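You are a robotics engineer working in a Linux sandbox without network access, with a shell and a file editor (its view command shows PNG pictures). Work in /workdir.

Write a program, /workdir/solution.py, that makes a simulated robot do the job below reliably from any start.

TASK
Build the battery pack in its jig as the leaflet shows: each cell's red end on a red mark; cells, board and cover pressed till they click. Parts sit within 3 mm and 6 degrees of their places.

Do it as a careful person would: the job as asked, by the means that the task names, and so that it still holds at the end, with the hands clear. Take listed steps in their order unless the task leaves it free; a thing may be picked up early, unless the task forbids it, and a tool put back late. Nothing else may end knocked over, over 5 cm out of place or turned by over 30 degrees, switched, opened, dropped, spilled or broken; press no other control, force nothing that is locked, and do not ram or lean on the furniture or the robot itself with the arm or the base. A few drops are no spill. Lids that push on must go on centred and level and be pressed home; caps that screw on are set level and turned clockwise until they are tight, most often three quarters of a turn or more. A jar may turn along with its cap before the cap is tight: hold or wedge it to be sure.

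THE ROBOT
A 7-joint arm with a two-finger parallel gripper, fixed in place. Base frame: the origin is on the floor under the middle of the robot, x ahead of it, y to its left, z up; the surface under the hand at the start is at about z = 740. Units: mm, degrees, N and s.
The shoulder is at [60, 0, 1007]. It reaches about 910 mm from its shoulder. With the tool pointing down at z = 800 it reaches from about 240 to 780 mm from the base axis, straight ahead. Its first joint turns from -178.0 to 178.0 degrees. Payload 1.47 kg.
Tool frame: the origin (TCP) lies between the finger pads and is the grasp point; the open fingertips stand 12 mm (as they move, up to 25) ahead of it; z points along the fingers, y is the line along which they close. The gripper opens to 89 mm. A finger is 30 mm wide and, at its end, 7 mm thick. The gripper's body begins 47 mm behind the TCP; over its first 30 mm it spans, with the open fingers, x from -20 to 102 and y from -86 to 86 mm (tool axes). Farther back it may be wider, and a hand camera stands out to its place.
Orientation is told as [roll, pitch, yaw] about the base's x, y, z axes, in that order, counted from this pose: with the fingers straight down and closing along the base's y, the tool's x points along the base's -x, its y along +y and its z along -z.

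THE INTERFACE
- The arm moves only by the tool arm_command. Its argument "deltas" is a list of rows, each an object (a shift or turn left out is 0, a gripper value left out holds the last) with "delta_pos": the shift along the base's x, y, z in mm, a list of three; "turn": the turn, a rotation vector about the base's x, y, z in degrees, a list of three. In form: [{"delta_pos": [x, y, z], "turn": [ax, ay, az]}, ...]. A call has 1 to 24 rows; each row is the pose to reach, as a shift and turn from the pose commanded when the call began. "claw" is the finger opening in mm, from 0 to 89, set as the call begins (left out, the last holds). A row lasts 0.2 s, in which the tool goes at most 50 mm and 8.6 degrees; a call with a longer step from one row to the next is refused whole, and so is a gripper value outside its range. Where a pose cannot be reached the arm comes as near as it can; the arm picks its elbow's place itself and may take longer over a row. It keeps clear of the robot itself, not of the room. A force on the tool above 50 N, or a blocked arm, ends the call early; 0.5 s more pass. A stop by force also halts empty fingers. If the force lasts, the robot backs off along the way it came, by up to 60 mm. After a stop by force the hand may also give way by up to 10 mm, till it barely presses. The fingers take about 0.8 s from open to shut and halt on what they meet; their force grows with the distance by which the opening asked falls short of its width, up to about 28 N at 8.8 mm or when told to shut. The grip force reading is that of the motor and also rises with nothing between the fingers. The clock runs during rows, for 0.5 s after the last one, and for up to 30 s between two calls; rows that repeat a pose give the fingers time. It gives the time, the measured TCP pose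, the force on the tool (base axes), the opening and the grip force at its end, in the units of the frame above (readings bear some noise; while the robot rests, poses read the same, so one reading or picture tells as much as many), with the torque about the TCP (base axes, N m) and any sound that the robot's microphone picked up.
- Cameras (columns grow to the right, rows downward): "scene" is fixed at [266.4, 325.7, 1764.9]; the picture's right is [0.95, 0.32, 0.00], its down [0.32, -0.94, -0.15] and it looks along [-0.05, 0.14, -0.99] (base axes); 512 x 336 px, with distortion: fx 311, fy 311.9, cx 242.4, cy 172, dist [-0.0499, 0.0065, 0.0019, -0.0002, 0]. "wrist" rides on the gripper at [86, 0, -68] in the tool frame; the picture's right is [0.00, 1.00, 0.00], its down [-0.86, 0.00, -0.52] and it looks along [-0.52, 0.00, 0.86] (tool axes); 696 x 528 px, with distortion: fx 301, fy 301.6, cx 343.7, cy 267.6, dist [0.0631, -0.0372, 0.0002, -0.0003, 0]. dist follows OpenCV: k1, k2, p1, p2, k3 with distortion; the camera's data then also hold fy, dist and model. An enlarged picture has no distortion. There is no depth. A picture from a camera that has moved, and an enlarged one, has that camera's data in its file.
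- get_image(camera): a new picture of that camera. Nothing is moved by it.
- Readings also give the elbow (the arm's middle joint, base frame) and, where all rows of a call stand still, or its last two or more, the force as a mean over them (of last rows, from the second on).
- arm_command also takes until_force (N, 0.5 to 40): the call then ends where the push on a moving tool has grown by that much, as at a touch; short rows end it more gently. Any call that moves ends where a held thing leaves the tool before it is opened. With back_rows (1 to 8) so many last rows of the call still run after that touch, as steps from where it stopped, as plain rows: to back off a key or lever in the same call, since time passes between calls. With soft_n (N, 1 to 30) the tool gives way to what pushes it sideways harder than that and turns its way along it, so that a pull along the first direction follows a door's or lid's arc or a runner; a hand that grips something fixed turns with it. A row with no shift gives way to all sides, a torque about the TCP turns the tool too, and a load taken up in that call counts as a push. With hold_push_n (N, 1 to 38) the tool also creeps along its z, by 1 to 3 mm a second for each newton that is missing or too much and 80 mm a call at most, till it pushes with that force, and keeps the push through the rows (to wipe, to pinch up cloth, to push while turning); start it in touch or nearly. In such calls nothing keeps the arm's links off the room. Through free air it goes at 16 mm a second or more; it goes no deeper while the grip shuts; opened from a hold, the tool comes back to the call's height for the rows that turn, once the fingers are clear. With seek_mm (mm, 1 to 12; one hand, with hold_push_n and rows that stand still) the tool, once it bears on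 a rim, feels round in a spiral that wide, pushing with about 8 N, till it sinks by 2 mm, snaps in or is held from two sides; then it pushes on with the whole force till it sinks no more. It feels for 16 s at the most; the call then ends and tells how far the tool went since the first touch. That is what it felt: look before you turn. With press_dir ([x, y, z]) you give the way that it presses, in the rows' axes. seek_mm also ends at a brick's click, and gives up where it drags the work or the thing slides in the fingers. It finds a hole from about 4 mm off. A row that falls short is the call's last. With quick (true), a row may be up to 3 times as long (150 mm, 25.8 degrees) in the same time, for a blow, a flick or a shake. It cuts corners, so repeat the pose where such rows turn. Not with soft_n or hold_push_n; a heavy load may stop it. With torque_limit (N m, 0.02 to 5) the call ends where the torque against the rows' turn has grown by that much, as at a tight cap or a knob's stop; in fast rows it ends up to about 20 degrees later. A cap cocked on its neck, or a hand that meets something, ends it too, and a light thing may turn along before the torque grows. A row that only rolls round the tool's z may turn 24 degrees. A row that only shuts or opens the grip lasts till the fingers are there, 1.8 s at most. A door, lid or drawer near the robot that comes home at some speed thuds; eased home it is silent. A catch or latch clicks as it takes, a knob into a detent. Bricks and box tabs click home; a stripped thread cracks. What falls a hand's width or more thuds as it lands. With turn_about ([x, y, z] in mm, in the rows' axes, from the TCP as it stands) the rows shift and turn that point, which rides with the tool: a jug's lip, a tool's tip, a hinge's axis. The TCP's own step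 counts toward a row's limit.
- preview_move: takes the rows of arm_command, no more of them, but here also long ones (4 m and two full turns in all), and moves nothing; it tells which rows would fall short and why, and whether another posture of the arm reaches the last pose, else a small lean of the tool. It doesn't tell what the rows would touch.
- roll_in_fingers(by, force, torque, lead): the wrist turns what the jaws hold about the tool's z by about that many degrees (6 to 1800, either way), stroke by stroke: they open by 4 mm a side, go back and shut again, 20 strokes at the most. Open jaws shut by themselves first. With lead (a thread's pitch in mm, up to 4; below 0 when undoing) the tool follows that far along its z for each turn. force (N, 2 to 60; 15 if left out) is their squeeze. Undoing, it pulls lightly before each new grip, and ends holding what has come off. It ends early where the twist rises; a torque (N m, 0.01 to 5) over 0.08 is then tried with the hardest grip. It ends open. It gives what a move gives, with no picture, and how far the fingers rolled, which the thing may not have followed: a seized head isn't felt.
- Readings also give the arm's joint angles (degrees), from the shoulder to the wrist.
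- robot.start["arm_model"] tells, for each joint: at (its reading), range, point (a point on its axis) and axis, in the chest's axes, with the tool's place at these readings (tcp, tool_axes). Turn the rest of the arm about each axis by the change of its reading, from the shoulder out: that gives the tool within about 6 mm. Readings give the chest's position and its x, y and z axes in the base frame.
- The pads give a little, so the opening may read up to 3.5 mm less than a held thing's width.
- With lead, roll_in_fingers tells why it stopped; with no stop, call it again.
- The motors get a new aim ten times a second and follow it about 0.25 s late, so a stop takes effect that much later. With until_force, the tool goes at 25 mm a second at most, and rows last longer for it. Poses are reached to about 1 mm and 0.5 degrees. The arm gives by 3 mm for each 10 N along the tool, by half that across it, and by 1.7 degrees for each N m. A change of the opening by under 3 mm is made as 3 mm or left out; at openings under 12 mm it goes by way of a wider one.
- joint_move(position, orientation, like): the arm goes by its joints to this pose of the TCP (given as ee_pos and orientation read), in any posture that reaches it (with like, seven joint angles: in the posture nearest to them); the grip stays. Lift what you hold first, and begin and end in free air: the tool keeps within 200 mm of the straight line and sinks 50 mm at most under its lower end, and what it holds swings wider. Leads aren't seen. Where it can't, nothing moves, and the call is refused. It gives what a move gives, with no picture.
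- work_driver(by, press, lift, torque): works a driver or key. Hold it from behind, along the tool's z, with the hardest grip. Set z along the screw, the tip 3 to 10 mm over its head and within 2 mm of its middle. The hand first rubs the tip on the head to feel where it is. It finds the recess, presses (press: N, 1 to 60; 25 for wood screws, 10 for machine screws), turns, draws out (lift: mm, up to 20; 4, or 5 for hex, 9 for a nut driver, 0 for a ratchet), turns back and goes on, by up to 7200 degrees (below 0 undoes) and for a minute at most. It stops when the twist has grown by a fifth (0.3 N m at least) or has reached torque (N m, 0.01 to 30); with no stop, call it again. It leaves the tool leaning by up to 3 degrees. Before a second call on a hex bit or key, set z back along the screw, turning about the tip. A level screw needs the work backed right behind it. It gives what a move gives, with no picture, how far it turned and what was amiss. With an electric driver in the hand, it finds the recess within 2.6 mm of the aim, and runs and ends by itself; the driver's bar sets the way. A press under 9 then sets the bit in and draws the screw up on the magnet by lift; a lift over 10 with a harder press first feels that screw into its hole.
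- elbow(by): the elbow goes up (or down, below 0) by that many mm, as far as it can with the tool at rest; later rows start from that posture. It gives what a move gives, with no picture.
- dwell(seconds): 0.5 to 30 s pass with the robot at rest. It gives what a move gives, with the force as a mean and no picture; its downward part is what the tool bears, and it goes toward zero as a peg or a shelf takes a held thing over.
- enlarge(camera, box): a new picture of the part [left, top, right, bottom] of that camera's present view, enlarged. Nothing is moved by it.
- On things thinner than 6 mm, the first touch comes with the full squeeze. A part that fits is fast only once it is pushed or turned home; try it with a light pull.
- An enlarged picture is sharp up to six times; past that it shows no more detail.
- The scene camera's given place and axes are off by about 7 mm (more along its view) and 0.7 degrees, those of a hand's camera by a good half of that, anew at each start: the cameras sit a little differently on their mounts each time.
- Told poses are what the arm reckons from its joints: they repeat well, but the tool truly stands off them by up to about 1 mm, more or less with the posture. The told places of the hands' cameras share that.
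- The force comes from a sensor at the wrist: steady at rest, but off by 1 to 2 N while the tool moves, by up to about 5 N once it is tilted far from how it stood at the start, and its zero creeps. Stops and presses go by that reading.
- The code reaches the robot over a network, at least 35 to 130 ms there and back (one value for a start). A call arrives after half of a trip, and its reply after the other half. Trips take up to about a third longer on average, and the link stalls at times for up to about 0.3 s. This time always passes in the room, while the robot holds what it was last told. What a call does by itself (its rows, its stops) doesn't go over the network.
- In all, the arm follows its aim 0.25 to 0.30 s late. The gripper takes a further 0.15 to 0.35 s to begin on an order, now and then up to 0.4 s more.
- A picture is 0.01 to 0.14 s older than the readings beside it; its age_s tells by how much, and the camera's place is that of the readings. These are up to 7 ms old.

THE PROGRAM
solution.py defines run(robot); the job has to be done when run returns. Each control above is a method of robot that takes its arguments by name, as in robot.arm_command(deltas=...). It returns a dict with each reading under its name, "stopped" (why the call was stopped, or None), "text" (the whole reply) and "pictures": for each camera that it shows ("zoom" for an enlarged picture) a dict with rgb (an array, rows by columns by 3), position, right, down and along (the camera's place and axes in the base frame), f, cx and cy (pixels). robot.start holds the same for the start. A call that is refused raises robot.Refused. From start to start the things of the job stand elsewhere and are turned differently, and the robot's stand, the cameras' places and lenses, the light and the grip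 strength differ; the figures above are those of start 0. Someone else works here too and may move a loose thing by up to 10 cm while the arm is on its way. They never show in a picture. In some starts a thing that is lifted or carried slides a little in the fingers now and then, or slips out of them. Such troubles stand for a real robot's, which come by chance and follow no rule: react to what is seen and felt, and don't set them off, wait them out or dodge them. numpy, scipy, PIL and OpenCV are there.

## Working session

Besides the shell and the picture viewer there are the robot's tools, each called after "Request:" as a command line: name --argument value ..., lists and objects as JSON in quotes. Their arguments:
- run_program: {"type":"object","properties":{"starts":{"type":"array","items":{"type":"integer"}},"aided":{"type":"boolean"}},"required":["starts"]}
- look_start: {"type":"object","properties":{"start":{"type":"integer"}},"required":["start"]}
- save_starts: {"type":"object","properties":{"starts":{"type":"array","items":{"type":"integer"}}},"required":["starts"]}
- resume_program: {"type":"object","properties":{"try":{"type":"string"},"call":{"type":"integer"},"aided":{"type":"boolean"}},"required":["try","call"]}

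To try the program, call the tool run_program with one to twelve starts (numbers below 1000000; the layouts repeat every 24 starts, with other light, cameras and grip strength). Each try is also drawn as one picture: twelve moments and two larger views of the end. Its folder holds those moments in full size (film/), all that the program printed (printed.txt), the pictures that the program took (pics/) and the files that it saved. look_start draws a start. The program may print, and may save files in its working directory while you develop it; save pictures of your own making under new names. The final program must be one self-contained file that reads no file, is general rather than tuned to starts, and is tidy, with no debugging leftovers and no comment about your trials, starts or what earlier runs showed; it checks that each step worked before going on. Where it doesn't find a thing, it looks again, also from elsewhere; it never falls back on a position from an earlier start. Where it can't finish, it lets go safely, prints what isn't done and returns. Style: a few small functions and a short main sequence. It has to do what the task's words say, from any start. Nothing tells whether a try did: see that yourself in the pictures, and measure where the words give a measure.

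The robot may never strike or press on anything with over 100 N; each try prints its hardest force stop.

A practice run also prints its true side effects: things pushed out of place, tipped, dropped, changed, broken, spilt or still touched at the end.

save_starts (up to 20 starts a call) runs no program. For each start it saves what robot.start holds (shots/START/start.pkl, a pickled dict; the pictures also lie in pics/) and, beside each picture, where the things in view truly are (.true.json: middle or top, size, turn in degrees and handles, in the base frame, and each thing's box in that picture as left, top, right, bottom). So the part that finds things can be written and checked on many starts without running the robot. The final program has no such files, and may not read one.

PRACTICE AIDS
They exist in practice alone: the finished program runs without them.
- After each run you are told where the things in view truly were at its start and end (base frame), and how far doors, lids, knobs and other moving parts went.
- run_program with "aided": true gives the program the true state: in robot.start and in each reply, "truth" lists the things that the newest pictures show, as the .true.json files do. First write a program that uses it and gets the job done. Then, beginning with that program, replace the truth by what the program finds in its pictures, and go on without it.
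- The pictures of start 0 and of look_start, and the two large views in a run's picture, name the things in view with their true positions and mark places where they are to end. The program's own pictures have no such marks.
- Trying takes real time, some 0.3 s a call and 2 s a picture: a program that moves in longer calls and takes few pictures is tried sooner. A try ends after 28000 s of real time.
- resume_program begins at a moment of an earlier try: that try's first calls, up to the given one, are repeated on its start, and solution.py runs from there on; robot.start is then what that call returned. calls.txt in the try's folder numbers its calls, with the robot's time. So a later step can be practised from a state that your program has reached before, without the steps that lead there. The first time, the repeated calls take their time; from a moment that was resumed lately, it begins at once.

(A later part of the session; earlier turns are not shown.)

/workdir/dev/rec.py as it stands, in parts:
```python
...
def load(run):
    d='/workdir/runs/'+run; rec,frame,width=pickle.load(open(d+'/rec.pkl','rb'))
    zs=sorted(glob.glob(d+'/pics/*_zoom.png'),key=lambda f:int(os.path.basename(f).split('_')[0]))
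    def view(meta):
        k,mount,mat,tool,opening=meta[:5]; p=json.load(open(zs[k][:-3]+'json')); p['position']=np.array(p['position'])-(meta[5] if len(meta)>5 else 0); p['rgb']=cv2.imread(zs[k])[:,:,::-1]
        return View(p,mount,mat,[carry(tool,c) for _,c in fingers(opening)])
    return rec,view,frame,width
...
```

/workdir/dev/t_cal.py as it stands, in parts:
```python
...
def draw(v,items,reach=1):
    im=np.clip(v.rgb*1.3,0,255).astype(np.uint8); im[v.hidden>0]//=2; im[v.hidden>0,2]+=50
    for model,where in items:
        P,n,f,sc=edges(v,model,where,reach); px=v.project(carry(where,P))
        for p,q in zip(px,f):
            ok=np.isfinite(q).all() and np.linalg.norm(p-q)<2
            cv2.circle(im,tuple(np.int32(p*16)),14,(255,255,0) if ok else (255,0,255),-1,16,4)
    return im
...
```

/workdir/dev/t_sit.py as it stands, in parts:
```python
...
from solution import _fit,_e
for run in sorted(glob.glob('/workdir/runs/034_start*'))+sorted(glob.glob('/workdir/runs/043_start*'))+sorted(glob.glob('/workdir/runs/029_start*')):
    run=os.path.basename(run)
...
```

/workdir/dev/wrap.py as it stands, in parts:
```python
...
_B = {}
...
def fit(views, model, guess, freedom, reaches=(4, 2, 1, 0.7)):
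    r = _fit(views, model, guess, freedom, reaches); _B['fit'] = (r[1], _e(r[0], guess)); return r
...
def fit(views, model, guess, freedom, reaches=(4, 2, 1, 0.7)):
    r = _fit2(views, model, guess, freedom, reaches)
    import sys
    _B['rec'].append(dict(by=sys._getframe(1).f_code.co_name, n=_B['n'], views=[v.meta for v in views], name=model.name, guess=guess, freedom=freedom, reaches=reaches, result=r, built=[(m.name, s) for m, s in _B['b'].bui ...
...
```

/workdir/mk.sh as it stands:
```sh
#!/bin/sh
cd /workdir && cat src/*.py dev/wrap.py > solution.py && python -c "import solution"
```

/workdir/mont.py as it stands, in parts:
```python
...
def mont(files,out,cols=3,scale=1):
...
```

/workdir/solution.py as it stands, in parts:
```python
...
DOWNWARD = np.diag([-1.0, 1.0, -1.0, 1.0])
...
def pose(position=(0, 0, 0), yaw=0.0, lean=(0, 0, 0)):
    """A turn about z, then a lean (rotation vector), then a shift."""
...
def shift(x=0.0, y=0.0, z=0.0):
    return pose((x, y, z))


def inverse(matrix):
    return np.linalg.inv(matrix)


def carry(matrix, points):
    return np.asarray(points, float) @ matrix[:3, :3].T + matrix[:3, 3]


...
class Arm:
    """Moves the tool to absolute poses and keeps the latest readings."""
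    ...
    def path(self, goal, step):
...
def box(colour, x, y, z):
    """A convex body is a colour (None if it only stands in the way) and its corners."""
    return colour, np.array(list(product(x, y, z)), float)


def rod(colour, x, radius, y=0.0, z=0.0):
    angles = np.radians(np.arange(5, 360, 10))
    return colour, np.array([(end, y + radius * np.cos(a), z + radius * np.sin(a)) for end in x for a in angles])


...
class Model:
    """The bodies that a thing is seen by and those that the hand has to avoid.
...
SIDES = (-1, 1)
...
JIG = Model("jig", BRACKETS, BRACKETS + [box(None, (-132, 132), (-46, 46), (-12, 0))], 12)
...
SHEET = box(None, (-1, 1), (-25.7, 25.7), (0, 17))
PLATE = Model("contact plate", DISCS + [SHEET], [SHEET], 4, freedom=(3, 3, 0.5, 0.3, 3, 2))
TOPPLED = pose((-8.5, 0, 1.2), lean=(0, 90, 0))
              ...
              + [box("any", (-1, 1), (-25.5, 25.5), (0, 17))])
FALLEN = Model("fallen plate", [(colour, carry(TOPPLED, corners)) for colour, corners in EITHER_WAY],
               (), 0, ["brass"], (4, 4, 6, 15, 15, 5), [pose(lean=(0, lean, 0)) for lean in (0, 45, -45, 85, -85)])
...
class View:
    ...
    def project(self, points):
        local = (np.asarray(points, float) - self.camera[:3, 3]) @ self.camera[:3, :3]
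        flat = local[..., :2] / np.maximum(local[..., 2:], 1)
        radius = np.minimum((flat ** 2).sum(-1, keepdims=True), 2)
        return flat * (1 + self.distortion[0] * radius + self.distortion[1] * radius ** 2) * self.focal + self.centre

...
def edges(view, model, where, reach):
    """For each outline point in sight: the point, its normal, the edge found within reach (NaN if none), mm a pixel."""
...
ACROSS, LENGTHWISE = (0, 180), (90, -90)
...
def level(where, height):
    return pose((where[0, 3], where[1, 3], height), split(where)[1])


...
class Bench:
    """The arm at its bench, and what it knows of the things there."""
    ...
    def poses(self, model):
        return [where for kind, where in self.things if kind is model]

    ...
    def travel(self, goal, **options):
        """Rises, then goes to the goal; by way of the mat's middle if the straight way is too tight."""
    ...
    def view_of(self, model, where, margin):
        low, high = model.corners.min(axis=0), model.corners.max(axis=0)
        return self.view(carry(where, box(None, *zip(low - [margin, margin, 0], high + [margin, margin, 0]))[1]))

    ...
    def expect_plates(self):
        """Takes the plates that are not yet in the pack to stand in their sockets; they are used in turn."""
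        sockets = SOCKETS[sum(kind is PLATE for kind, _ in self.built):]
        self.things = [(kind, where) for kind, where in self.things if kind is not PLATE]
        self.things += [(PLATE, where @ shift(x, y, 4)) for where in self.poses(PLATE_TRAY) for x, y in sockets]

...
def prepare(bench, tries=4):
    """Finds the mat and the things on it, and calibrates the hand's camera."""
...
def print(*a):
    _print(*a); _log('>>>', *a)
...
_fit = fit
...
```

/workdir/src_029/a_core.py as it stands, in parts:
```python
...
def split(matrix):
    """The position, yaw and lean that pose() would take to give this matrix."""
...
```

View /workdir/pics/a.png

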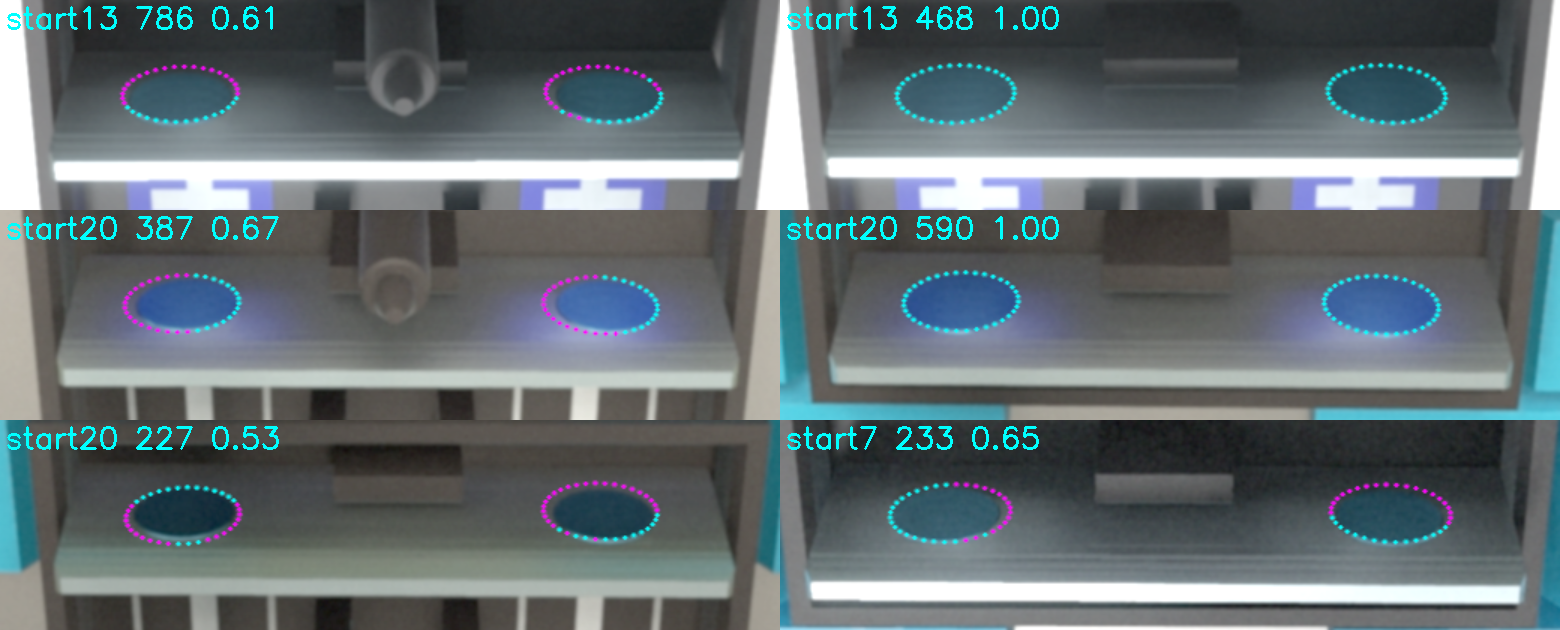

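```bash
cd /workdir/dev; cat > t_sit4.py <<'EOF'
from rec import *
from solution import _fit,_e
import glob,os
def M(r): return Model('p',[rod("brass",(i*1.2,),r,j*16.5,8.8) for i in SIDES for j in SIDES]+[SHEET])
Ms=[(r,M(r)) for r in (3.7,4.0,4.25,4.5,4.8)]
for run in sorted(glob.glob('/workdir/runs/034_start*'))+sorted(glob.glob('/workdir/runs/029_start*')):
    run=os.path.basename(run)
    try: rec,view,frame,width=load(run)
    except Exception as e: continue
    out=[]; seen=set()
    for r in rec:
        if r['by'] in('<listcomp>','locate') and r['name']=='contact plate' and r['n'] not in seen and r['result'][1]>.4:
            seen.add(r['n'])
            v=[view(r['views'][-1])]; place=r['result'][0]
            sh=[_fit(v,m,place,(2,2,2,0.5,2,2),(2,1,0.7,0.4))[1] for _,m in Ms]
            d=(inverse(frame)@v[0].camera)[:2,3]-(inverse(frame)@place)[:2,3]
            out.append('az%4.0f r%.2f %.2f'%(np.degrees(np.arctan2(d[1],d[0])),Ms[int(np.argmax(sh))][0],max(sh)))
    print(run,' | '.join(out))
EOF
python t_sit4.py; python - <<'EOF'
import json,glob
for f in sorted(glob.glob('/workdir/shots/*/*scene*.true.json')+glob.glob('/workdir/shots/*/pics/*scene*.true.json'))[:3]:
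    T=json.load(open(f)); T=T['things'] if isinstance(T,dict) and 'things' in T else T
    print(f,[ (t['name'],t.get('yaw')) for t in T if 'plate' in t['name'] or 'jig' in t['name']])
EOF
```

```text
034_start48 az-180 r4.50 0.88 | az-179 r4.50 0.88 | az-179 r4.50 0.86 | az-179 r4.50 0.81
034_start49 az 179 r4.50 1.00 | az 178 r4.50 1.00 | az 178 r4.50 1.00 | az 179 r4.50 1.00
034_start50 az-178 r4.50 1.00 | az-178 r4.50 0.88 | az-178 r4.25 0.92 | az-178 r4.25 0.86
034_start51 az 176 r4.50 0.92
034_start52 az 162 r4.50 0.90 | az 161 r4.50 0.92 | az 161 r4.25 0.86 | az 160 r4.25 0.85
034_start53 az-179 r4.50 0.88 | az-179 r4.50 0.92 | az-179 r4.50 0.85 | az-179 r4.50 0.81
034_start54 az 179 r4.50 0.99 | az 178 r4.50 0.99 | az 179 r4.25 0.89 | az 179 r4.25 0.90
034_start55 az-164 r4.50 0.92
034_start56 
034_start57 az-177 r4.50 1.00 | az-178 r4.50 1.00 | az-177 r4.25 0.86 | az-177 r4.50 0.90
034_start58 az 179 r4.50 0.96 | az 179 r4.50 1.00 | az 179 r4.50 0.99 | az 179 r4.50 0.99
034_start59 az-173 r4.50 1.00 | az-173 r4.50 1.00 | az-173 r4.50 0.99 | az-173 r4.50 1.00
029_start17 az 178 r4.50 1.00 | az 178 r4.50 1.00 | az 178 r4.50 0.88 | az 178 r4.50 0.85
029_start18 az 176 r4.50 1.00 | az 175 r4.50 1.00 | az 174 r4.50 0.97 | az 174 r4.50 0.99
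029_start19 az 176 r4.50 1.00 | az 175 r4.50 1.00 | az 175 r4.50 1.00 | az 175 r4.50 0.99
029_start20 az 169 r4.50 0.92 | az 169 r4.25 0.86 | az 169 r4.25 0.82 | az 168 r4.25 0.85
029_start21 az-178 r4.50 0.89 | az-177 r4.25 0.86 | az-177 r4.25 0.83 | az-178 r4.25 0.83
029_start22 az-174 r4.50 1.00 | az-174 r4.50 1.00 | az-174 r4.50 1.00 | az-175 r4.50 1.00
029_start23 az 178 r4.50 1.00 | az 178 r4.50 0.97 | az 178 r4.50 0.99 | az 177 r4.50 0.99
029_start24 az-178 r4.50 0.92 | az-178 r4.50 0.89 | az-178 r4.50 0.86 | az-178 r4.50 0.81
029_start25 az-180 r4.50 0.97 | az 180 r4.50 0.99 | az 179 r4.50 0.99 | az 180 r4.50 1.00
029_start26 az-178 r4.50 0.99 | az-179 r4.50 0.86 | az-178 r4.50 0.86 | az-178 r4.25 0.85
029_start27 az 178 r4.50 0.90 | az 178 r4.50 0.86 | az 178 r4.25 0.88 | az 178 r4.25 0.83
029_start28 
/workdir/shots/0/pics/000_scene.true.json [('battery jig', 0.0), ('contact plate', 2.0)]
/workdir/shots/1/pics/000_scene.true.json [('battery jig', -99.0), ('contact plate', -90.0), ('contact plate', -90.0), ('contact plate', -90.0), ('contact plate', -90.0)]
/workdir/shots/10/pics/000_scene.true.json [('battery jig', -78.0), ('contact plate', -91.0), ('contact plate', -91.0), ('contact plate', -91.0), ('contact plate', -91.0)]
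```

```bash
cd /workdir; python - <<'EOF'
import json,glob
T=json.load(open('/workdir/shots/1/pics/000_scene.true.json')); T=T['things'] if isinstance(T,dict) and 'things' in T else T
print([t for t in T if 'plate' in t['name']][:1])
for k in range(24):
    try: T=json.load(open('/workdir/shots/%d/pics/000_scene.true.json'%k))
    except: continue
    T=T['things'] if isinstance(T,dict) and 'things' in T else T
    d={}
    for t in T: d.setdefault(t['name'],t.get('yaw'))
    print(k,{n[-9:]:v for n,v in d.items() if any(w in n for w in('plate','jig','shell','cover','board'))})
EOF
cat > dev/faces.py <<'EOF'

def run(robot):
    global _F
    _F = open('log.txt', 'w')
    bench = Bench(Arm(robot)); prepare(bench); bench.expect_plates()
    for where in (bench.poses(PLATE)[0], bench.poses(PLATE)[3]):
        for yaw in ACROSS:
            tool = where @ pose((0, 0, 0), yaw) @ shift(0, 0, 62) @ pose(lean=(0, -20, 0)) @ DOWNWARD
            try:
                bench.travel(tool, claw=89)
                v = bench.view_of(PLATE, where, 6); fit([v], PLATE, where, PLATE.freedom)
            except Trouble as t: print(t)
    _pickle.dump((_B['rec'], _B['b'].frame, _B['b'].width), open('rec.pkl', 'wb'))
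EOF
cat src/*.py dev/wrap.py dev/faces.py > solution.py
```

```text
[{'name': 'contact plate', 'centre': [589.0, -93.0, 753.0], 'size': [2.0, 51.0, 17.0], 'yaw': -90.0, 'tilt': 0, 'foot_top_z': [744.0, 761.0]}]
0 {'ttery jig': 0.0, 'ery shell': 1.0, 'act plate': 2.0, 'ion board': -136.0, 'ery cover': 1.0, 'hell tray': 1.0}
1 {'ttery jig': -99.0, 'ery shell': -88.0, 'act plate': -90.0, 'ion board': 4.0, 'ery cover': -88.0, 'hell tray': -88.0}
2 {'ttery jig': 0.0, 'ery shell': -7.0, 'act plate': 2.0, 'ion board': -148.0, 'ery cover': -7.0, 'hell tray': -7.0}
3 {'ttery jig': 159.0, 'ery shell': 0.0, 'act plate': -4.0, 'ion board': 101.0, 'ery cover': 0.0, 'hell tray': 0.0}
4 {'ttery jig': -14.0, 'ery shell': 0.0, 'act plate': -22.0, 'ion board': -47.0, 'ery cover': 0.0, 'hell tray': 0.0}
5 {'ttery jig': 0.0, 'ery shell': 1.0, 'act plate': 1.0, 'ion board': -162.0, 'ery cover': 1.0, 'hell tray': 1.0}
6 {'ttery jig': 167.0, 'ery shell': 1.0, 'act plate': -2.0, 'ion board': 0.0, 'ery cover': 1.0}
7 {'ttery jig': 149.0, 'ery shell': -48.0, 'act plate': -28.0, 'ion board': 153.0, 'ery cover': -48.0}
8 {'ttery jig': 0.0, 'ery shell': 2.0, 'act plate': 0.0, 'ion board': 20.0, 'ery cover': 2.0}
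9 {'ttery jig': 0.0, 'ery shell': -1.0, 'act plate': 5.0, 'ion board': 83.0, 'ery cover': -1.0, 'hell tray': -1.0}
10 {'ttery jig': -78.0, 'ery shell': -89.0, 'act plate': -91.0, 'ion board': -85.0, 'ery cover': -89.0}
11 {'ttery jig': -90.0, 'ery shell': -92.0, 'act plate': -83.0, 'ion board': 77.0, 'ery cover': -92.0, 'hell tray': -92.0}
12 {'ttery jig': 0.0, 'ery shell': 4.0, 'act plate': 5.0, 'ion board': 63.0, 'ery cover': 4.0, 'hell tray': 4.0}
13 {'ttery jig': -90.0, 'ery shell': -85.0, 'act plate': -90.0, 'ion board': -175.0, 'ery cover': -85.0, 'late tray': -90.0}
14 {'ttery jig': -90.0, 'ery shell': -90.0, 'act plate': -91.0, 'ion board': 99.0, 'ery cover': -90.0, 'late tray': -91.0}
15 {'ttery jig': 0.0, 'ery shell': -3.0, 'act plate': 7.0, 'ion board': -169.0, 'ery cover': -3.0, 'hell tray': -3.0}
16 {'ttery jig': -165.0, 'ery shell': 1.0, 'act plate': 0.0, 'ion board': -22.0, 'ery cover': 1.0, 'hell tray': 1.0}
17 {'ttery jig': 0.0, 'ery shell': -3.0, 'act plate': 0.0, 'ion board': 85.0, 'ery cover': -3.0, 'hell tray': -3.0}
18 {'ttery jig': -90.0, 'ery shell': -89.0, 'act plate': -94.0, 'ion board': -1.0, 'ery cover': -89.0, 'late tray': -94.0}
19 {'ttery jig': -94.0, 'ery shell': -90.0, 'act plate': -90.0, 'ion board': -55.0, 'ery cover': -90.0, 'late tray': -90.0}
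20 {'ttery jig': 0.0, 'ery shell': -2.0, 'act plate': -11.0, 'ion board': -36.0, 'ery cover': -2.0, 'hell tray': -2.0}
21 {'ttery jig': -7.0, 'ery shell': 0.0, 'act plate': 3.0, 'ion board': 7.0, 'ery cover': 0.0, 'hell tray': 0.0}
22 {'ttery jig': 92.0, 'ery shell': -88.0, 'act plate': -88.0, 'ion board': -88.0, 'ery cover': -88.0, 'late tray': -88.0}
23 {'ttery jig': -44.0, 'ery shell': -45.0, 'act plate': -45.0, 'ion board': -142.0, 'ery cover': -45.0, 'hell tray': -45.0}
```

Request:
run_program --starts '[7]'

```text
start 7: the program ran to its end; ended at 71 s after 60 calls; force stops 0; side effects: none; picture: runs/044_start7/film.png
truly, at the start (base frame, mm): battery jig middle [465.0, 518.0, 749.0], turned 149.0 degrees; battery shell middle [325.0, 432.0, 756.0], turned -48.0 degrees; contact plate middle [622.0, 396.0, 753.0], turned -28.0 degrees; contact plate middle [659.0, 376.0, 753.0], turned -28.0 degrees; contact plate middle [696.0, 357.0, 753.0], turned -28.0 degrees; contact plate middle [733.0, 337.0, 753.0], turned -28.0 degrees; protection board middle [662.0, 265.0, 753.0], turned 153.0 degrees; battery cover middle [260.0, 373.0, 751.0], turned -48.0 degrees; lithium cell middle [294.0, 229.0, 749.0], turned 130.0 degrees; lithium cell middle [587.0, 130.0, 749.0], turned -135.0 degrees; lithium cell middle [444.0, 76.0, 749.0], turned 124.0 degrees; lithium cell middle [649.0, 109.0, 749.0], turned 142.0 degrees; lithium cell middle [576.0, 40.0, 749.0], turned -155.0 degrees; lithium cell middle [517.0, 194.0, 753.0], turned -45.0 degrees; cell tray middle [484.0, 195.0, 747.0], turned -45.0 degrees
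truly, at the end (base frame, mm): battery jig middle [465.0, 518.0, 749.0], turned 149.0 degrees; battery shell middle [325.0, 432.0, 756.0], turned -48.0 degrees; contact plate middle [622.0, 396.0, 753.0], turned -28.0 degrees; contact plate middle [659.0, 376.0, 753.0], turned -28.0 degrees; contact plate middle [696.0, 357.0, 753.0], turned -28.0 degrees; contact plate middle [733.0, 337.0, 753.0], turned -28.0 degrees; protection board middle [662.0, 265.0, 753.0], turned 153.0 degrees; battery cover middle [260.0, 373.0, 751.0], turned -48.0 degrees; lithium cell middle [294.0, 229.0, 749.0], turned 130.0 degrees; lithium cell middle [587.0, 130.0, 749.0], turned -135.0 degrees; lithium cell middle [444.0, 76.0, 749.0], turned 124.0 degrees; lithium cell middle [649.0, 109.0, 749.0], turned 142.0 degrees; lithium cell middle [576.0, 40.0, 749.0], turned -155.0 degrees; lithium cell middle [517.0, 194.0, 753.0], turned -45.0 degrees; plate tray middle [663.0, 338.0, 746.0], turned -28.0 degrees; cell tray middle [484.0, 195.0, 747.0], turned -45.0 degrees
truly, parts that move: print key slides from 0 (shut) to 2 (open) mm: -0 at the start, -0 to -0 on the way, -0 at the end
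```

```bash
cd /workdir/dev; cat > t_face.py <<'EOF'
from rec import *
rec,view,frame,width=load('044_start7'); ims=[]
for r in rec:
    if r['by']=='run':
        v=view(r['views'][0]); im=draw(v,[(PLATE,r['result'][0])]); ims.append(tag(np.clip((im/255.)**.8*255,0,255).astype(np.uint8),'%.2f'%r['result'][1]))
mont(ims,'/workdir/pics/a.png',2,1)
EOF
python t_face.py; ls /workdir/pics | head -40
```

```text
a.png
b.png
c.png
d.png
e.png
sc0.png
sc1.png
```

View /workdir/pics/a.png

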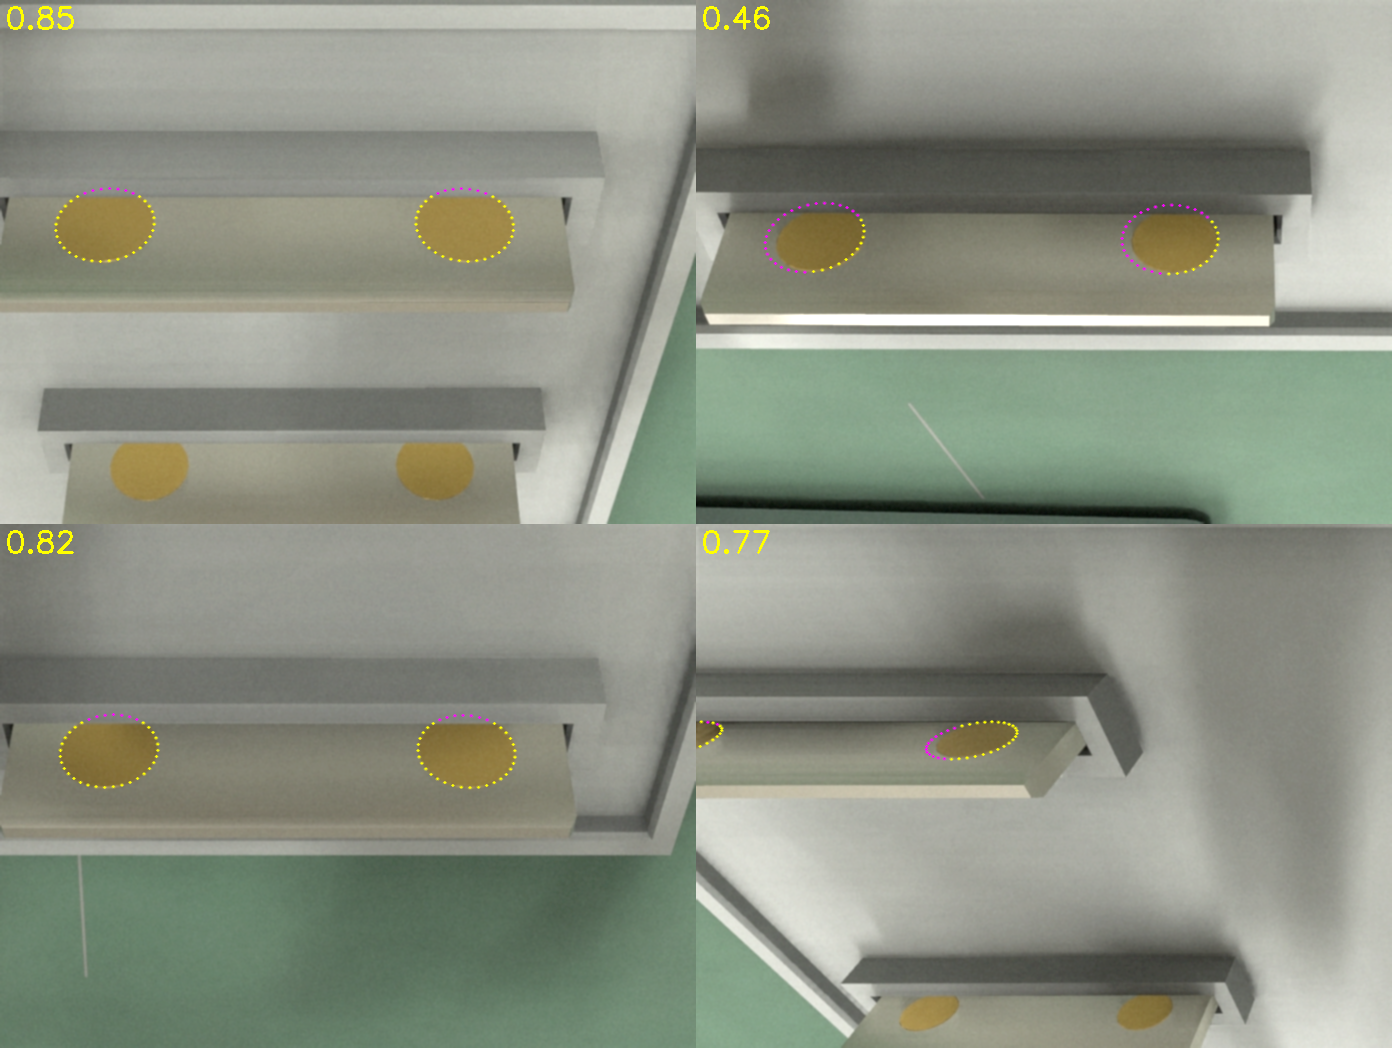

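Request:
look_start --start 3

```text
t: 0.0
ee_pos: [32.4, 368.7, 1087.6]
orientation: [0.0, 0.0, 0.0]
force: [0.0, 0.0, 0.0]
moment: [0.0, 0.0, 0.0]
gripper_width: 88.7
grip_force: 0.0
joint angles: [94.6, -21.0, -0.2, 118.0, -0.1, 82.9, -85.6]
elbow: [65.2, -56.1, 1298.9]
chest position: [-0.1, 0.0, 1007.1]
chest axes: [[1.0, 0.0, 0.0], [0.0, 1.0, 0.0], [0.0, 0.0, 1.0]]
pictures: runs/045_start3/pics/000_scene.png, runs/045_start3/pics/000_wrist.png
```

View /workdir/runs/045_start3/pics/000_scene.png

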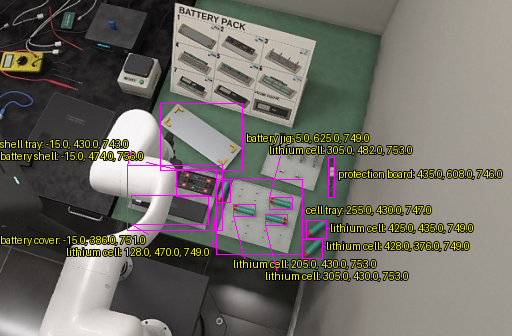

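```bash
cd /workdir; cat > dev/leaf.py <<'EOF'

def run(robot):
    global _F
    _F = open('log.txt', 'w')
    bench = Bench(Arm(robot)); prepare(bench)
    for x in (-110, 0, 110):
        tool = bench.page @ pose((x, -150, 220), -90, (15, 0, 0)) @ DOWNWARD
        bench.travel(tool, claw=89)
        v = bench.view(carry(bench.page, [(x + i, z / 2, z) for i in (-110, 110) for z in (0, 250)]))
    bench.travel(level(bench.jig, 900) @ pose(yaw=-90) @ DOWNWARD); bench.view_of(JIG, bench.jig, 40)
EOF
cat src/*.py dev/wrap.py dev/leaf.py > solution.py
```

```text
(no output)
```

Request:
run_program --starts '[3]'

```text
start 3: the program ran to its end; ended at 46 s after 53 calls; force stops 0; side effects: none; picture: runs/046_start3/film.png
truly, at the start (base frame, mm): battery jig middle [5.0, 625.0, 749.0], turned 159.0 degrees; battery shell middle [-15.0, 474.0, 756.0], turned 0.0 degrees; contact plate middle [251.0, 660.0, 753.0], turned -4.0 degrees; contact plate middle [292.0, 658.0, 753.0], turned -4.0 degrees; protection board middle [435.0, 608.0, 746.0], turned 101.0 degrees; battery cover middle [-15.0, 386.0, 751.0], turned 0.0 degrees; lithium cell middle [428.0, 376.0, 749.0], turned -120.0 degrees; lithium cell middle [425.0, 435.0, 749.0], turned -127.0 degrees; lithium cell middle [205.0, 430.0, 753.0], turned 180.0 degrees; lithium cell middle [305.0, 430.0, 753.0], turned 0.0 degrees; lithium cell middle [128.0, 470.0, 749.0], turned -96.0 degrees; lithium cell middle [305.0, 482.0, 753.0], turned 180.0 degrees; shell tray middle [-15.0, 430.0, 743.0], turned 0.0 degrees; cell tray middle [255.0, 430.0, 747.0], turned 0.0 degrees
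truly, at the end (base frame, mm): battery jig middle [5.0, 625.0, 749.0], turned 159.0 degrees; battery shell middle [-15.0, 474.0, 756.0], turned 0.0 degrees; contact plate middle [251.0, 660.0, 753.0], turned -4.0 degrees; protection board middle [435.0, 608.0, 746.0], turned 101.0 degrees; battery cover middle [-15.0, 386.0, 751.0], turned 0.0 degrees; lithium cell middle [428.0, 376.0, 749.0], turned -120.0 degrees; lithium cell middle [425.0, 435.0, 749.0], turned -127.0 degrees; lithium cell middle [205.0, 430.0, 753.0], turned 180.0 degrees; lithium cell middle [305.0, 430.0, 753.0], turned 0.0 degrees; lithium cell middle [128.0, 470.0, 749.0], turned -96.0 degrees; lithium cell middle [305.0, 482.0, 753.0], turned 180.0 degrees; battery leaflet middle [72.0, 839.0, 873.0], turned -2.0 degrees; print key middle [-210.0, 717.0, 831.0], slid to -0.0 (shut 0.0, open 2.0); shell tray middle [-15.0, 430.0, 743.0], turned 0.0 degrees; label printer middle [-238.0, 755.0, 802.0], turned 0.0 degrees; plate tray middle [311.0, 624.0, 746.0], turned -4.0 degrees
truly, parts that move: print key slides from 0 (shut) to 2 (open) mm: -0 at the start, -0 to -0 on the way, -0 at the end
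```

```bash
cd /workdir; python - <<'EOF'
import glob,cv2,numpy as np,os
zs=sorted(glob.glob('runs/046_start3/pics/*_zoom.png'),key=lambda f:int(os.path.basename(f).split('_')[0]))[-4:]
ims=[cv2.resize(cv2.imread(z),(696,528)) for z in zs]
cv2.imwrite('pics/a.png',np.vstack([np.hstack(ims[:2]),np.hstack(ims[2:])]))
EOF
```

```text
(no output)
```

View /workdir/pics/a.png

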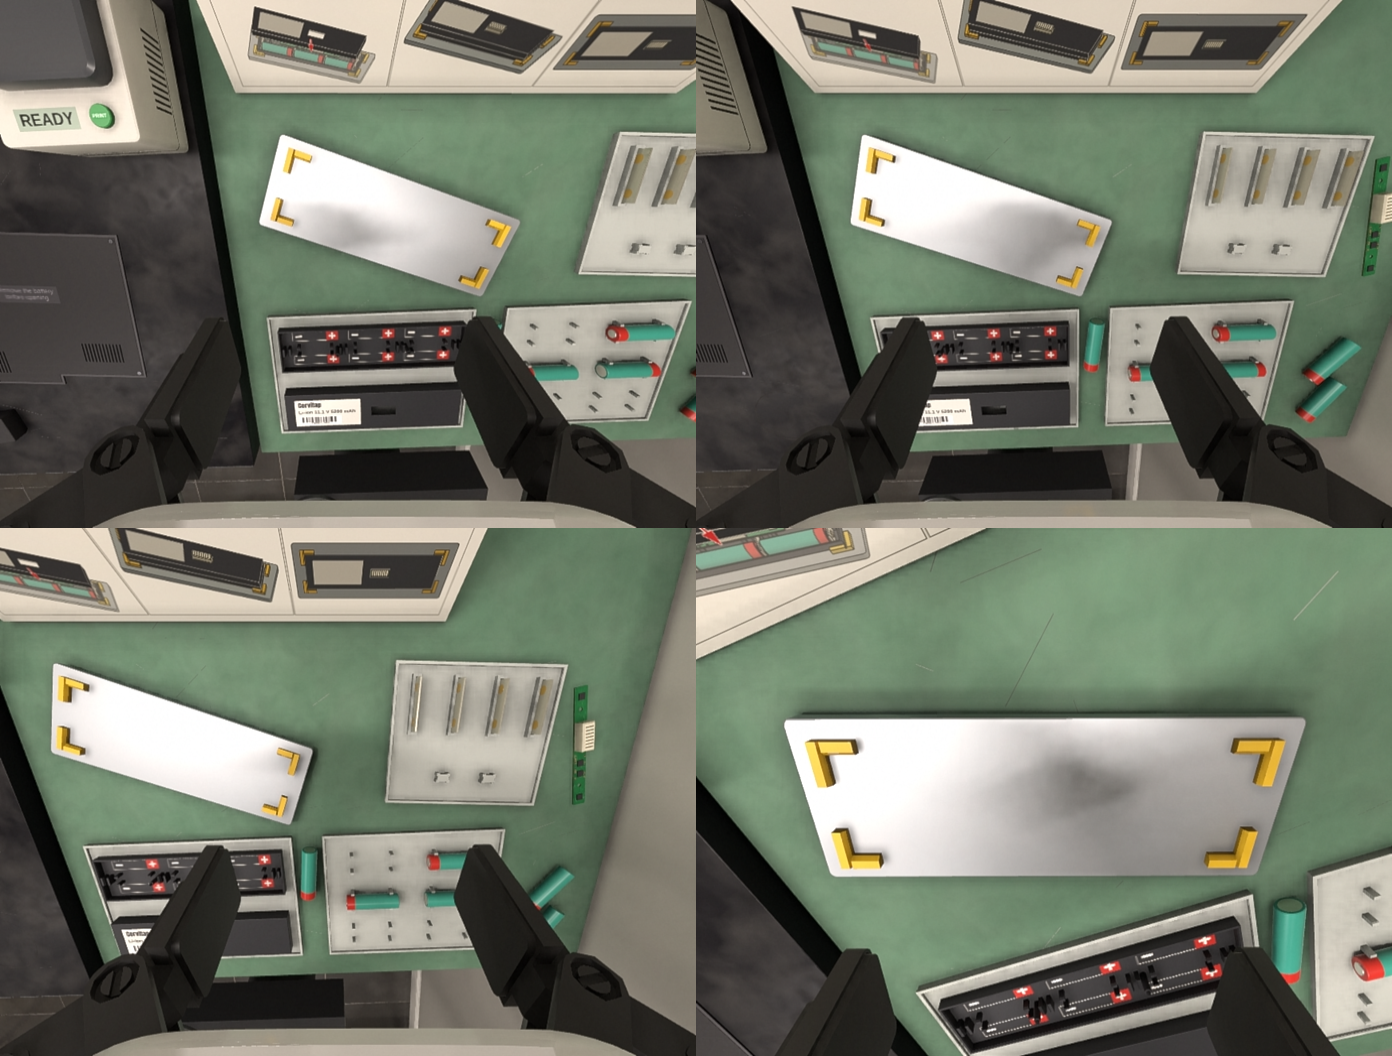

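```bash
cd /workdir; ./mk.sh; cd dev; cat > t_updown.py <<'EOF'
from rec import *
from solution import _fit,_e
import glob,os
def M(r,h):
    L=[rod("brass",(i*1.1,),r,j*16.5,h) for i in SIDES for j in SIDES]+[box("any",(-1,1),(-25.5,25.5),(0,17))]
    return Model('p',[(c,carry(TOPPLED,k)) for c,k in L])
def res(views,m,w):
    out=[]
    for v in views:
        P,n,f,sc=edges(v,m,w,0.7); out.append(((v.project(carry(w,P))-f)*n).sum(1)*sc)
    o=np.concatenate(out); return np.mean(np.minimum(np.nan_to_num(o,nan=1)**2,.3**2))**.5
hs=(7.9,8.2,8.5,8.8,9.1)
Ms={(r,h):M(r,h) for r in (4.0,4.5) for h in hs}
for run in sorted(glob.glob('/workdir/runs/043_start*')):
    run=os.path.basename(run); rec,view,frame,width=load(run)
    last={}
    for r in rec:
        if r['by'] in('<listcomp>','locate') and r['name']=='fallen plate' and r['reaches'][-1]==0.7 and r['result'][1]>.5:
            if r['n'] not in last or r['by']=='locate' or r['result'][1]>last[r['n']]['result'][1]: last[r['n']]=r
    for n,r in last.items():
        v=[view(m) for m in r['views'][-2:]]; place=r['result'][0]
        R={k:res(v,m,_fit(v,m,place,(2,2,1,2,2,2),(1,0.7,0.5))[0]) for k,m in Ms.items()}
        b=min(R,key=R.get)
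        print(run,n,'tilt %.0f'%np.degrees(np.arccos(abs(place[2,2]))),'best',b,' '.join('%.3f'%R[(b[0],h)] for h in hs),'other r %.3f'%min(R[(8.5-b[0],h)] for h in hs))
EOF
python t_updown.py
```

```text
043_start13 214 tilt 14 best (4.0, 8.8) 0.220 0.200 0.176 0.160 0.187 other r 0.206
043_start13 287 tilt 14 best (4.0, 8.5) 0.224 0.191 0.154 0.176 0.213 other r 0.212
043_start13 353 tilt 13 best (4.0, 8.2) 0.164 0.123 0.158 0.202 0.212 other r 0.196
043_start13 414 tilt 13 best (4.0, 8.8) 0.225 0.201 0.181 0.181 0.202 other r 0.214
043_start13 571 tilt 11 best (4.0, 8.5) 0.222 0.200 0.172 0.174 0.207 other r 0.211
043_start13 588 tilt 0 best (4.0, 8.5) 0.225 0.190 0.182 0.197 0.222 other r 0.223
043_start13 650 tilt 0 best (4.5, 8.5) 0.222 0.183 0.175 0.193 0.212 other r 0.203
043_start13 667 tilt 0 best (4.5, 8.2) 0.168 0.117 0.153 0.177 0.228 other r 0.209
043_start20 164 tilt 0 best (4.5, 7.9) 0.233 0.237 0.246 0.238 0.238 other r 0.234
043_start20 181 tilt 0 best (4.0, 8.2) 0.165 0.127 0.173 0.204 0.213 other r 0.199
043_start20 324 tilt 0 best (4.0, 8.2) 0.235 0.234 0.240 0.240 0.243 other r 0.246
043_start20 341 tilt 0 best (4.0, 8.2) 0.195 0.167 0.183 0.224 0.233 other r 0.205
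043_start20 516 tilt 0 best (4.0, 8.2) 0.190 0.141 0.144 0.206 0.222 other r 0.209
043_start22 173 tilt 11 best (4.0, 8.5) 0.212 0.191 0.172 0.172 0.181 other r 0.189
043_start22 328 tilt 10 best (4.0, 8.5) 0.213 0.189 0.167 0.184 0.204 other r 0.213
043_start22 391 tilt 12 best (4.0, 8.5) 0.229 0.208 0.193 0.198 0.230 other r 0.225
043_start22 456 tilt 11 best (4.0, 8.5) 0.233 0.205 0.183 0.191 0.224 other r 0.224
043_start22 516 tilt 11 best (4.0, 8.5) 0.220 0.166 0.139 0.182 0.220 other r 0.203
043_start22 576 tilt 10 best (4.0, 8.5) 0.205 0.158 0.147 0.176 0.209 other r 0.214
043_start22 636 tilt 1 best (4.0, 8.5) 0.256 0.255 0.254 0.256 0.262 other r 0.257
043_start22 694 tilt 9 best (4.0, 8.2) 0.198 0.179 0.203 0.227 0.236 other r 0.214
043_start4 168 tilt 0 best (4.5, 8.8) 0.212 0.211 0.218 0.193 0.216 other r 0.223
043_start4 234 tilt 0 best (4.5, 8.5) 0.226 0.177 0.160 0.181 0.213 other r 0.210
043_start4 251 tilt 0 best (4.5, 8.5) 0.179 0.159 0.144 0.181 0.230 other r 0.216
043_start4 309 tilt 0 best (4.5, 8.2) 0.204 0.188 0.217 0.228 0.247 other r 0.229
043_start4 368 tilt 0 best (4.5, 9.1) 0.237 0.219 0.199 0.198 0.193 other r 0.220
043_start4 432 tilt 0 best (4.5, 8.2) 0.200 0.184 0.204 0.229 0.253 other r 0.224
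043_start4 491 tilt 0 best (4.5, 8.2) 0.169 0.137 0.171 0.181 0.180 other r 0.201
043_start4 642 tilt 0 best (4.0, 8.2) 0.242 0.238 0.242 0.247 0.251 other r 0.243
043_start7 164 tilt 0 best (4.0, 8.5) 0.228 0.216 0.207 0.227 0.245 other r 0.235
043_start7 186 tilt 0 best (4.0, 8.2) 0.174 0.152 0.177 0.208 0.219 other r 0.200
043_start7 341 tilt 0 best (4.0, 8.2) 0.184 0.151 0.172 0.209 0.220 other r 0.202
043_start7 492 tilt 12 best (4.0, 8.5) 0.235 0.221 0.215 0.215 0.224 other r 0.240
043_start7 510 tilt 0 best (4.0, 8.2) 0.168 0.156 0.180 0.223 0.234 other r 0.221
043_start9 164 tilt 3 best (4.0, 8.8) 0.217 0.215 0.209 0.208 0.210 other r 0.209
043_start9 327 tilt 1 best (4.0, 8.8) 0.218 0.207 0.191 0.156 0.199 other r 0.219
043_start9 346 tilt 0 best (4.0, 8.8) 0.211 0.203 0.181 0.155 0.186 other r 0.199
043_start9 482 tilt 0 best (4.5, 8.2) 0.190 0.151 0.174 0.208 0.215 other r 0.200
043_start9 619 tilt 0 best (4.5, 8.2) 0.181 0.161 0.188 0.205 0.236 other r 0.218
043_start9 640 tilt 0 best (4.5, 8.2) 0.165 0.129 0.167 0.182 0.215 other r 0.196
043_start9 730 tilt 0 best (4.5, 8.5) 0.221 0.151 0.133 0.179 0.214 other r 0.206
043_start9 747 tilt 0 best (4.5, 8.2) 0.184 0.158 0.177 0.207 0.215 other r 0.201
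043_start9 914 tilt 0 best (4.0, 8.5) 0.224 0.176 0.164 0.219 0.226 other r 0.216
043_start9 933 tilt 0 best (4.0, 8.8) 0.220 0.212 0.178 0.152 0.181 other r 0.195
```

```bash
cd /workdir/dev; python - <<'EOF'
s=open('t_updown.py').read()
s=s.replace("for n,r in last.items():","for n,r in last.items():\n        if len(r['views'])<5: continue")
s=s.replace("r['views'][-2:]","r['views'][1:3]").replace("hs=(7.9,8.2,8.5,8.8,9.1)","hs=(8.0,8.2,8.35,8.5,8.65,8.8,9.0)")
s=s.replace("'best',b,","'cam %.0f'%carry(inverse(place),view(r['views'][-1]).camera[:3,3])[0],'best',b,")
open('t_updown2.py','w').write(s)
EOF
python t_updown2.py
```

```text
043_start13 214 tilt 14 cam 91 best (4.0, 8.65) 0.182 0.180 0.178 0.166 0.159 0.165 0.193 other r 0.220
043_start13 287 tilt 14 cam 5 best (4.0, 8.65) 0.167 0.161 0.155 0.151 0.148 0.162 0.220 other r 0.220
043_start13 353 tilt 13 cam -77 best (4.0, 8.2) 0.185 0.151 0.153 0.166 0.179 0.188 0.210 other r 0.215
043_start13 414 tilt 13 cam 94 best (4.0, 8.65) 0.210 0.181 0.178 0.165 0.145 0.155 0.193 other r 0.218
043_start13 571 tilt 11 cam 9 best (4.0, 8.35) 0.175 0.167 0.157 0.170 0.163 0.164 0.195 other r 0.219
043_start13 650 tilt 0 cam -7 best (4.5, 8.35) 0.201 0.181 0.174 0.187 0.195 0.211 0.214 other r 0.224
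043_start20 164 tilt 0 cam 3 best (4.0, 8.35) 0.203 0.169 0.167 0.176 0.168 0.170 0.205 other r 0.228
043_start20 324 tilt 0 cam 89 best (4.0, 8.35) 0.218 0.211 0.207 0.218 0.221 0.234 0.240 other r 0.235
043_start20 516 tilt 0 cam -71 best (4.0, 8.35) 0.223 0.215 0.208 0.218 0.223 0.233 0.243 other r 0.238
043_start22 173 tilt 11 cam 84 best (4.0, 8.5) 0.201 0.176 0.163 0.138 0.141 0.140 0.168 other r 0.208
043_start22 328 tilt 10 cam -9 best (4.0, 8.2) 0.170 0.151 0.160 0.169 0.178 0.189 0.188 other r 0.212
043_start22 391 tilt 12 cam 26 best (4.0, 8.35) 0.177 0.169 0.161 0.173 0.172 0.194 0.209 other r 0.206
043_start22 456 tilt 11 cam 22 best (4.0, 8.0) 0.167 0.168 0.182 0.180 0.201 0.225 0.228 other r 0.220
043_start22 516 tilt 11 cam -8 best (4.0, 8.2) 0.207 0.159 0.167 0.179 0.191 0.199 0.201 other r 0.215
043_start22 576 tilt 10 cam -4 best (4.0, 8.2) 0.173 0.150 0.160 0.178 0.186 0.209 0.228 other r 0.205
043_start22 636 tilt 1 cam -16 best (4.0, 8.65) 0.242 0.233 0.231 0.230 0.229 0.232 0.237 other r 0.242
043_start22 694 tilt 9 cam -22 best (4.0, 9.0) 0.226 0.226 0.228 0.222 0.218 0.210 0.203 other r 0.221
043_start4 168 tilt 0 cam -80 best (4.5, 8.2) 0.181 0.157 0.158 0.168 0.170 0.196 0.217 other r 0.218
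043_start4 234 tilt 0 cam -3 best (4.5, 8.2) 0.198 0.189 0.192 0.200 0.196 0.201 0.228 other r 0.218
043_start4 309 tilt 0 cam 75 best (4.5, 8.2) 0.212 0.198 0.198 0.207 0.223 0.241 0.244 other r 0.226
043_start4 368 tilt 0 cam -106 best (4.5, 8.2) 0.203 0.194 0.201 0.212 0.226 0.233 0.237 other r 0.229
043_start4 432 tilt 0 cam 71 best (4.5, 8.2) 0.206 0.196 0.199 0.206 0.220 0.237 0.237 other r 0.229
043_start4 491 tilt 0 cam -85 best (4.5, 8.2) 0.204 0.198 0.199 0.210 0.223 0.231 0.236 other r 0.228
043_start4 642 tilt 0 cam 87 best (4.0, 8.2) 0.201 0.184 0.186 0.197 0.188 0.195 0.214 other r 0.229
043_start7 164 tilt 0 cam -5 best (4.0, 8.2) 0.218 0.211 0.215 0.223 0.228 0.238 0.244 other r 0.229
043_start7 341 tilt 0 cam -66 best (4.0, 8.35) 0.225 0.220 0.218 0.222 0.231 0.242 0.245 other r 0.233
043_start7 492 tilt 12 cam 26 best (4.0, 8.8) 0.239 0.237 0.234 0.226 0.224 0.224 0.230 other r 0.235
043_start9 164 tilt 3 cam 105 best (4.0, 8.0) 0.197 0.209 0.218 0.231 0.234 0.234 0.235 other r 0.223
043_start9 327 tilt 1 cam 29 best (4.0, 9.0) 0.218 0.223 0.225 0.227 0.226 0.222 0.213 other r 0.229
043_start9 482 tilt 0 cam 81 best (4.5, 8.35) 0.196 0.192 0.192 0.203 0.207 0.221 0.247 other r 0.227
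043_start9 619 tilt 0 cam -83 best (4.5, 8.2) 0.198 0.195 0.204 0.224 0.236 0.240 0.242 other r 0.229
043_start9 730 tilt 0 cam -4 best (4.5, 8.35) 0.204 0.199 0.195 0.209 0.210 0.218 0.238 other r 0.228
043_start9 914 tilt 0 cam -14 best (4.0, 8.2) 0.181 0.172 0.176 0.186 0.195 0.216 0.232 other r 0.218
```

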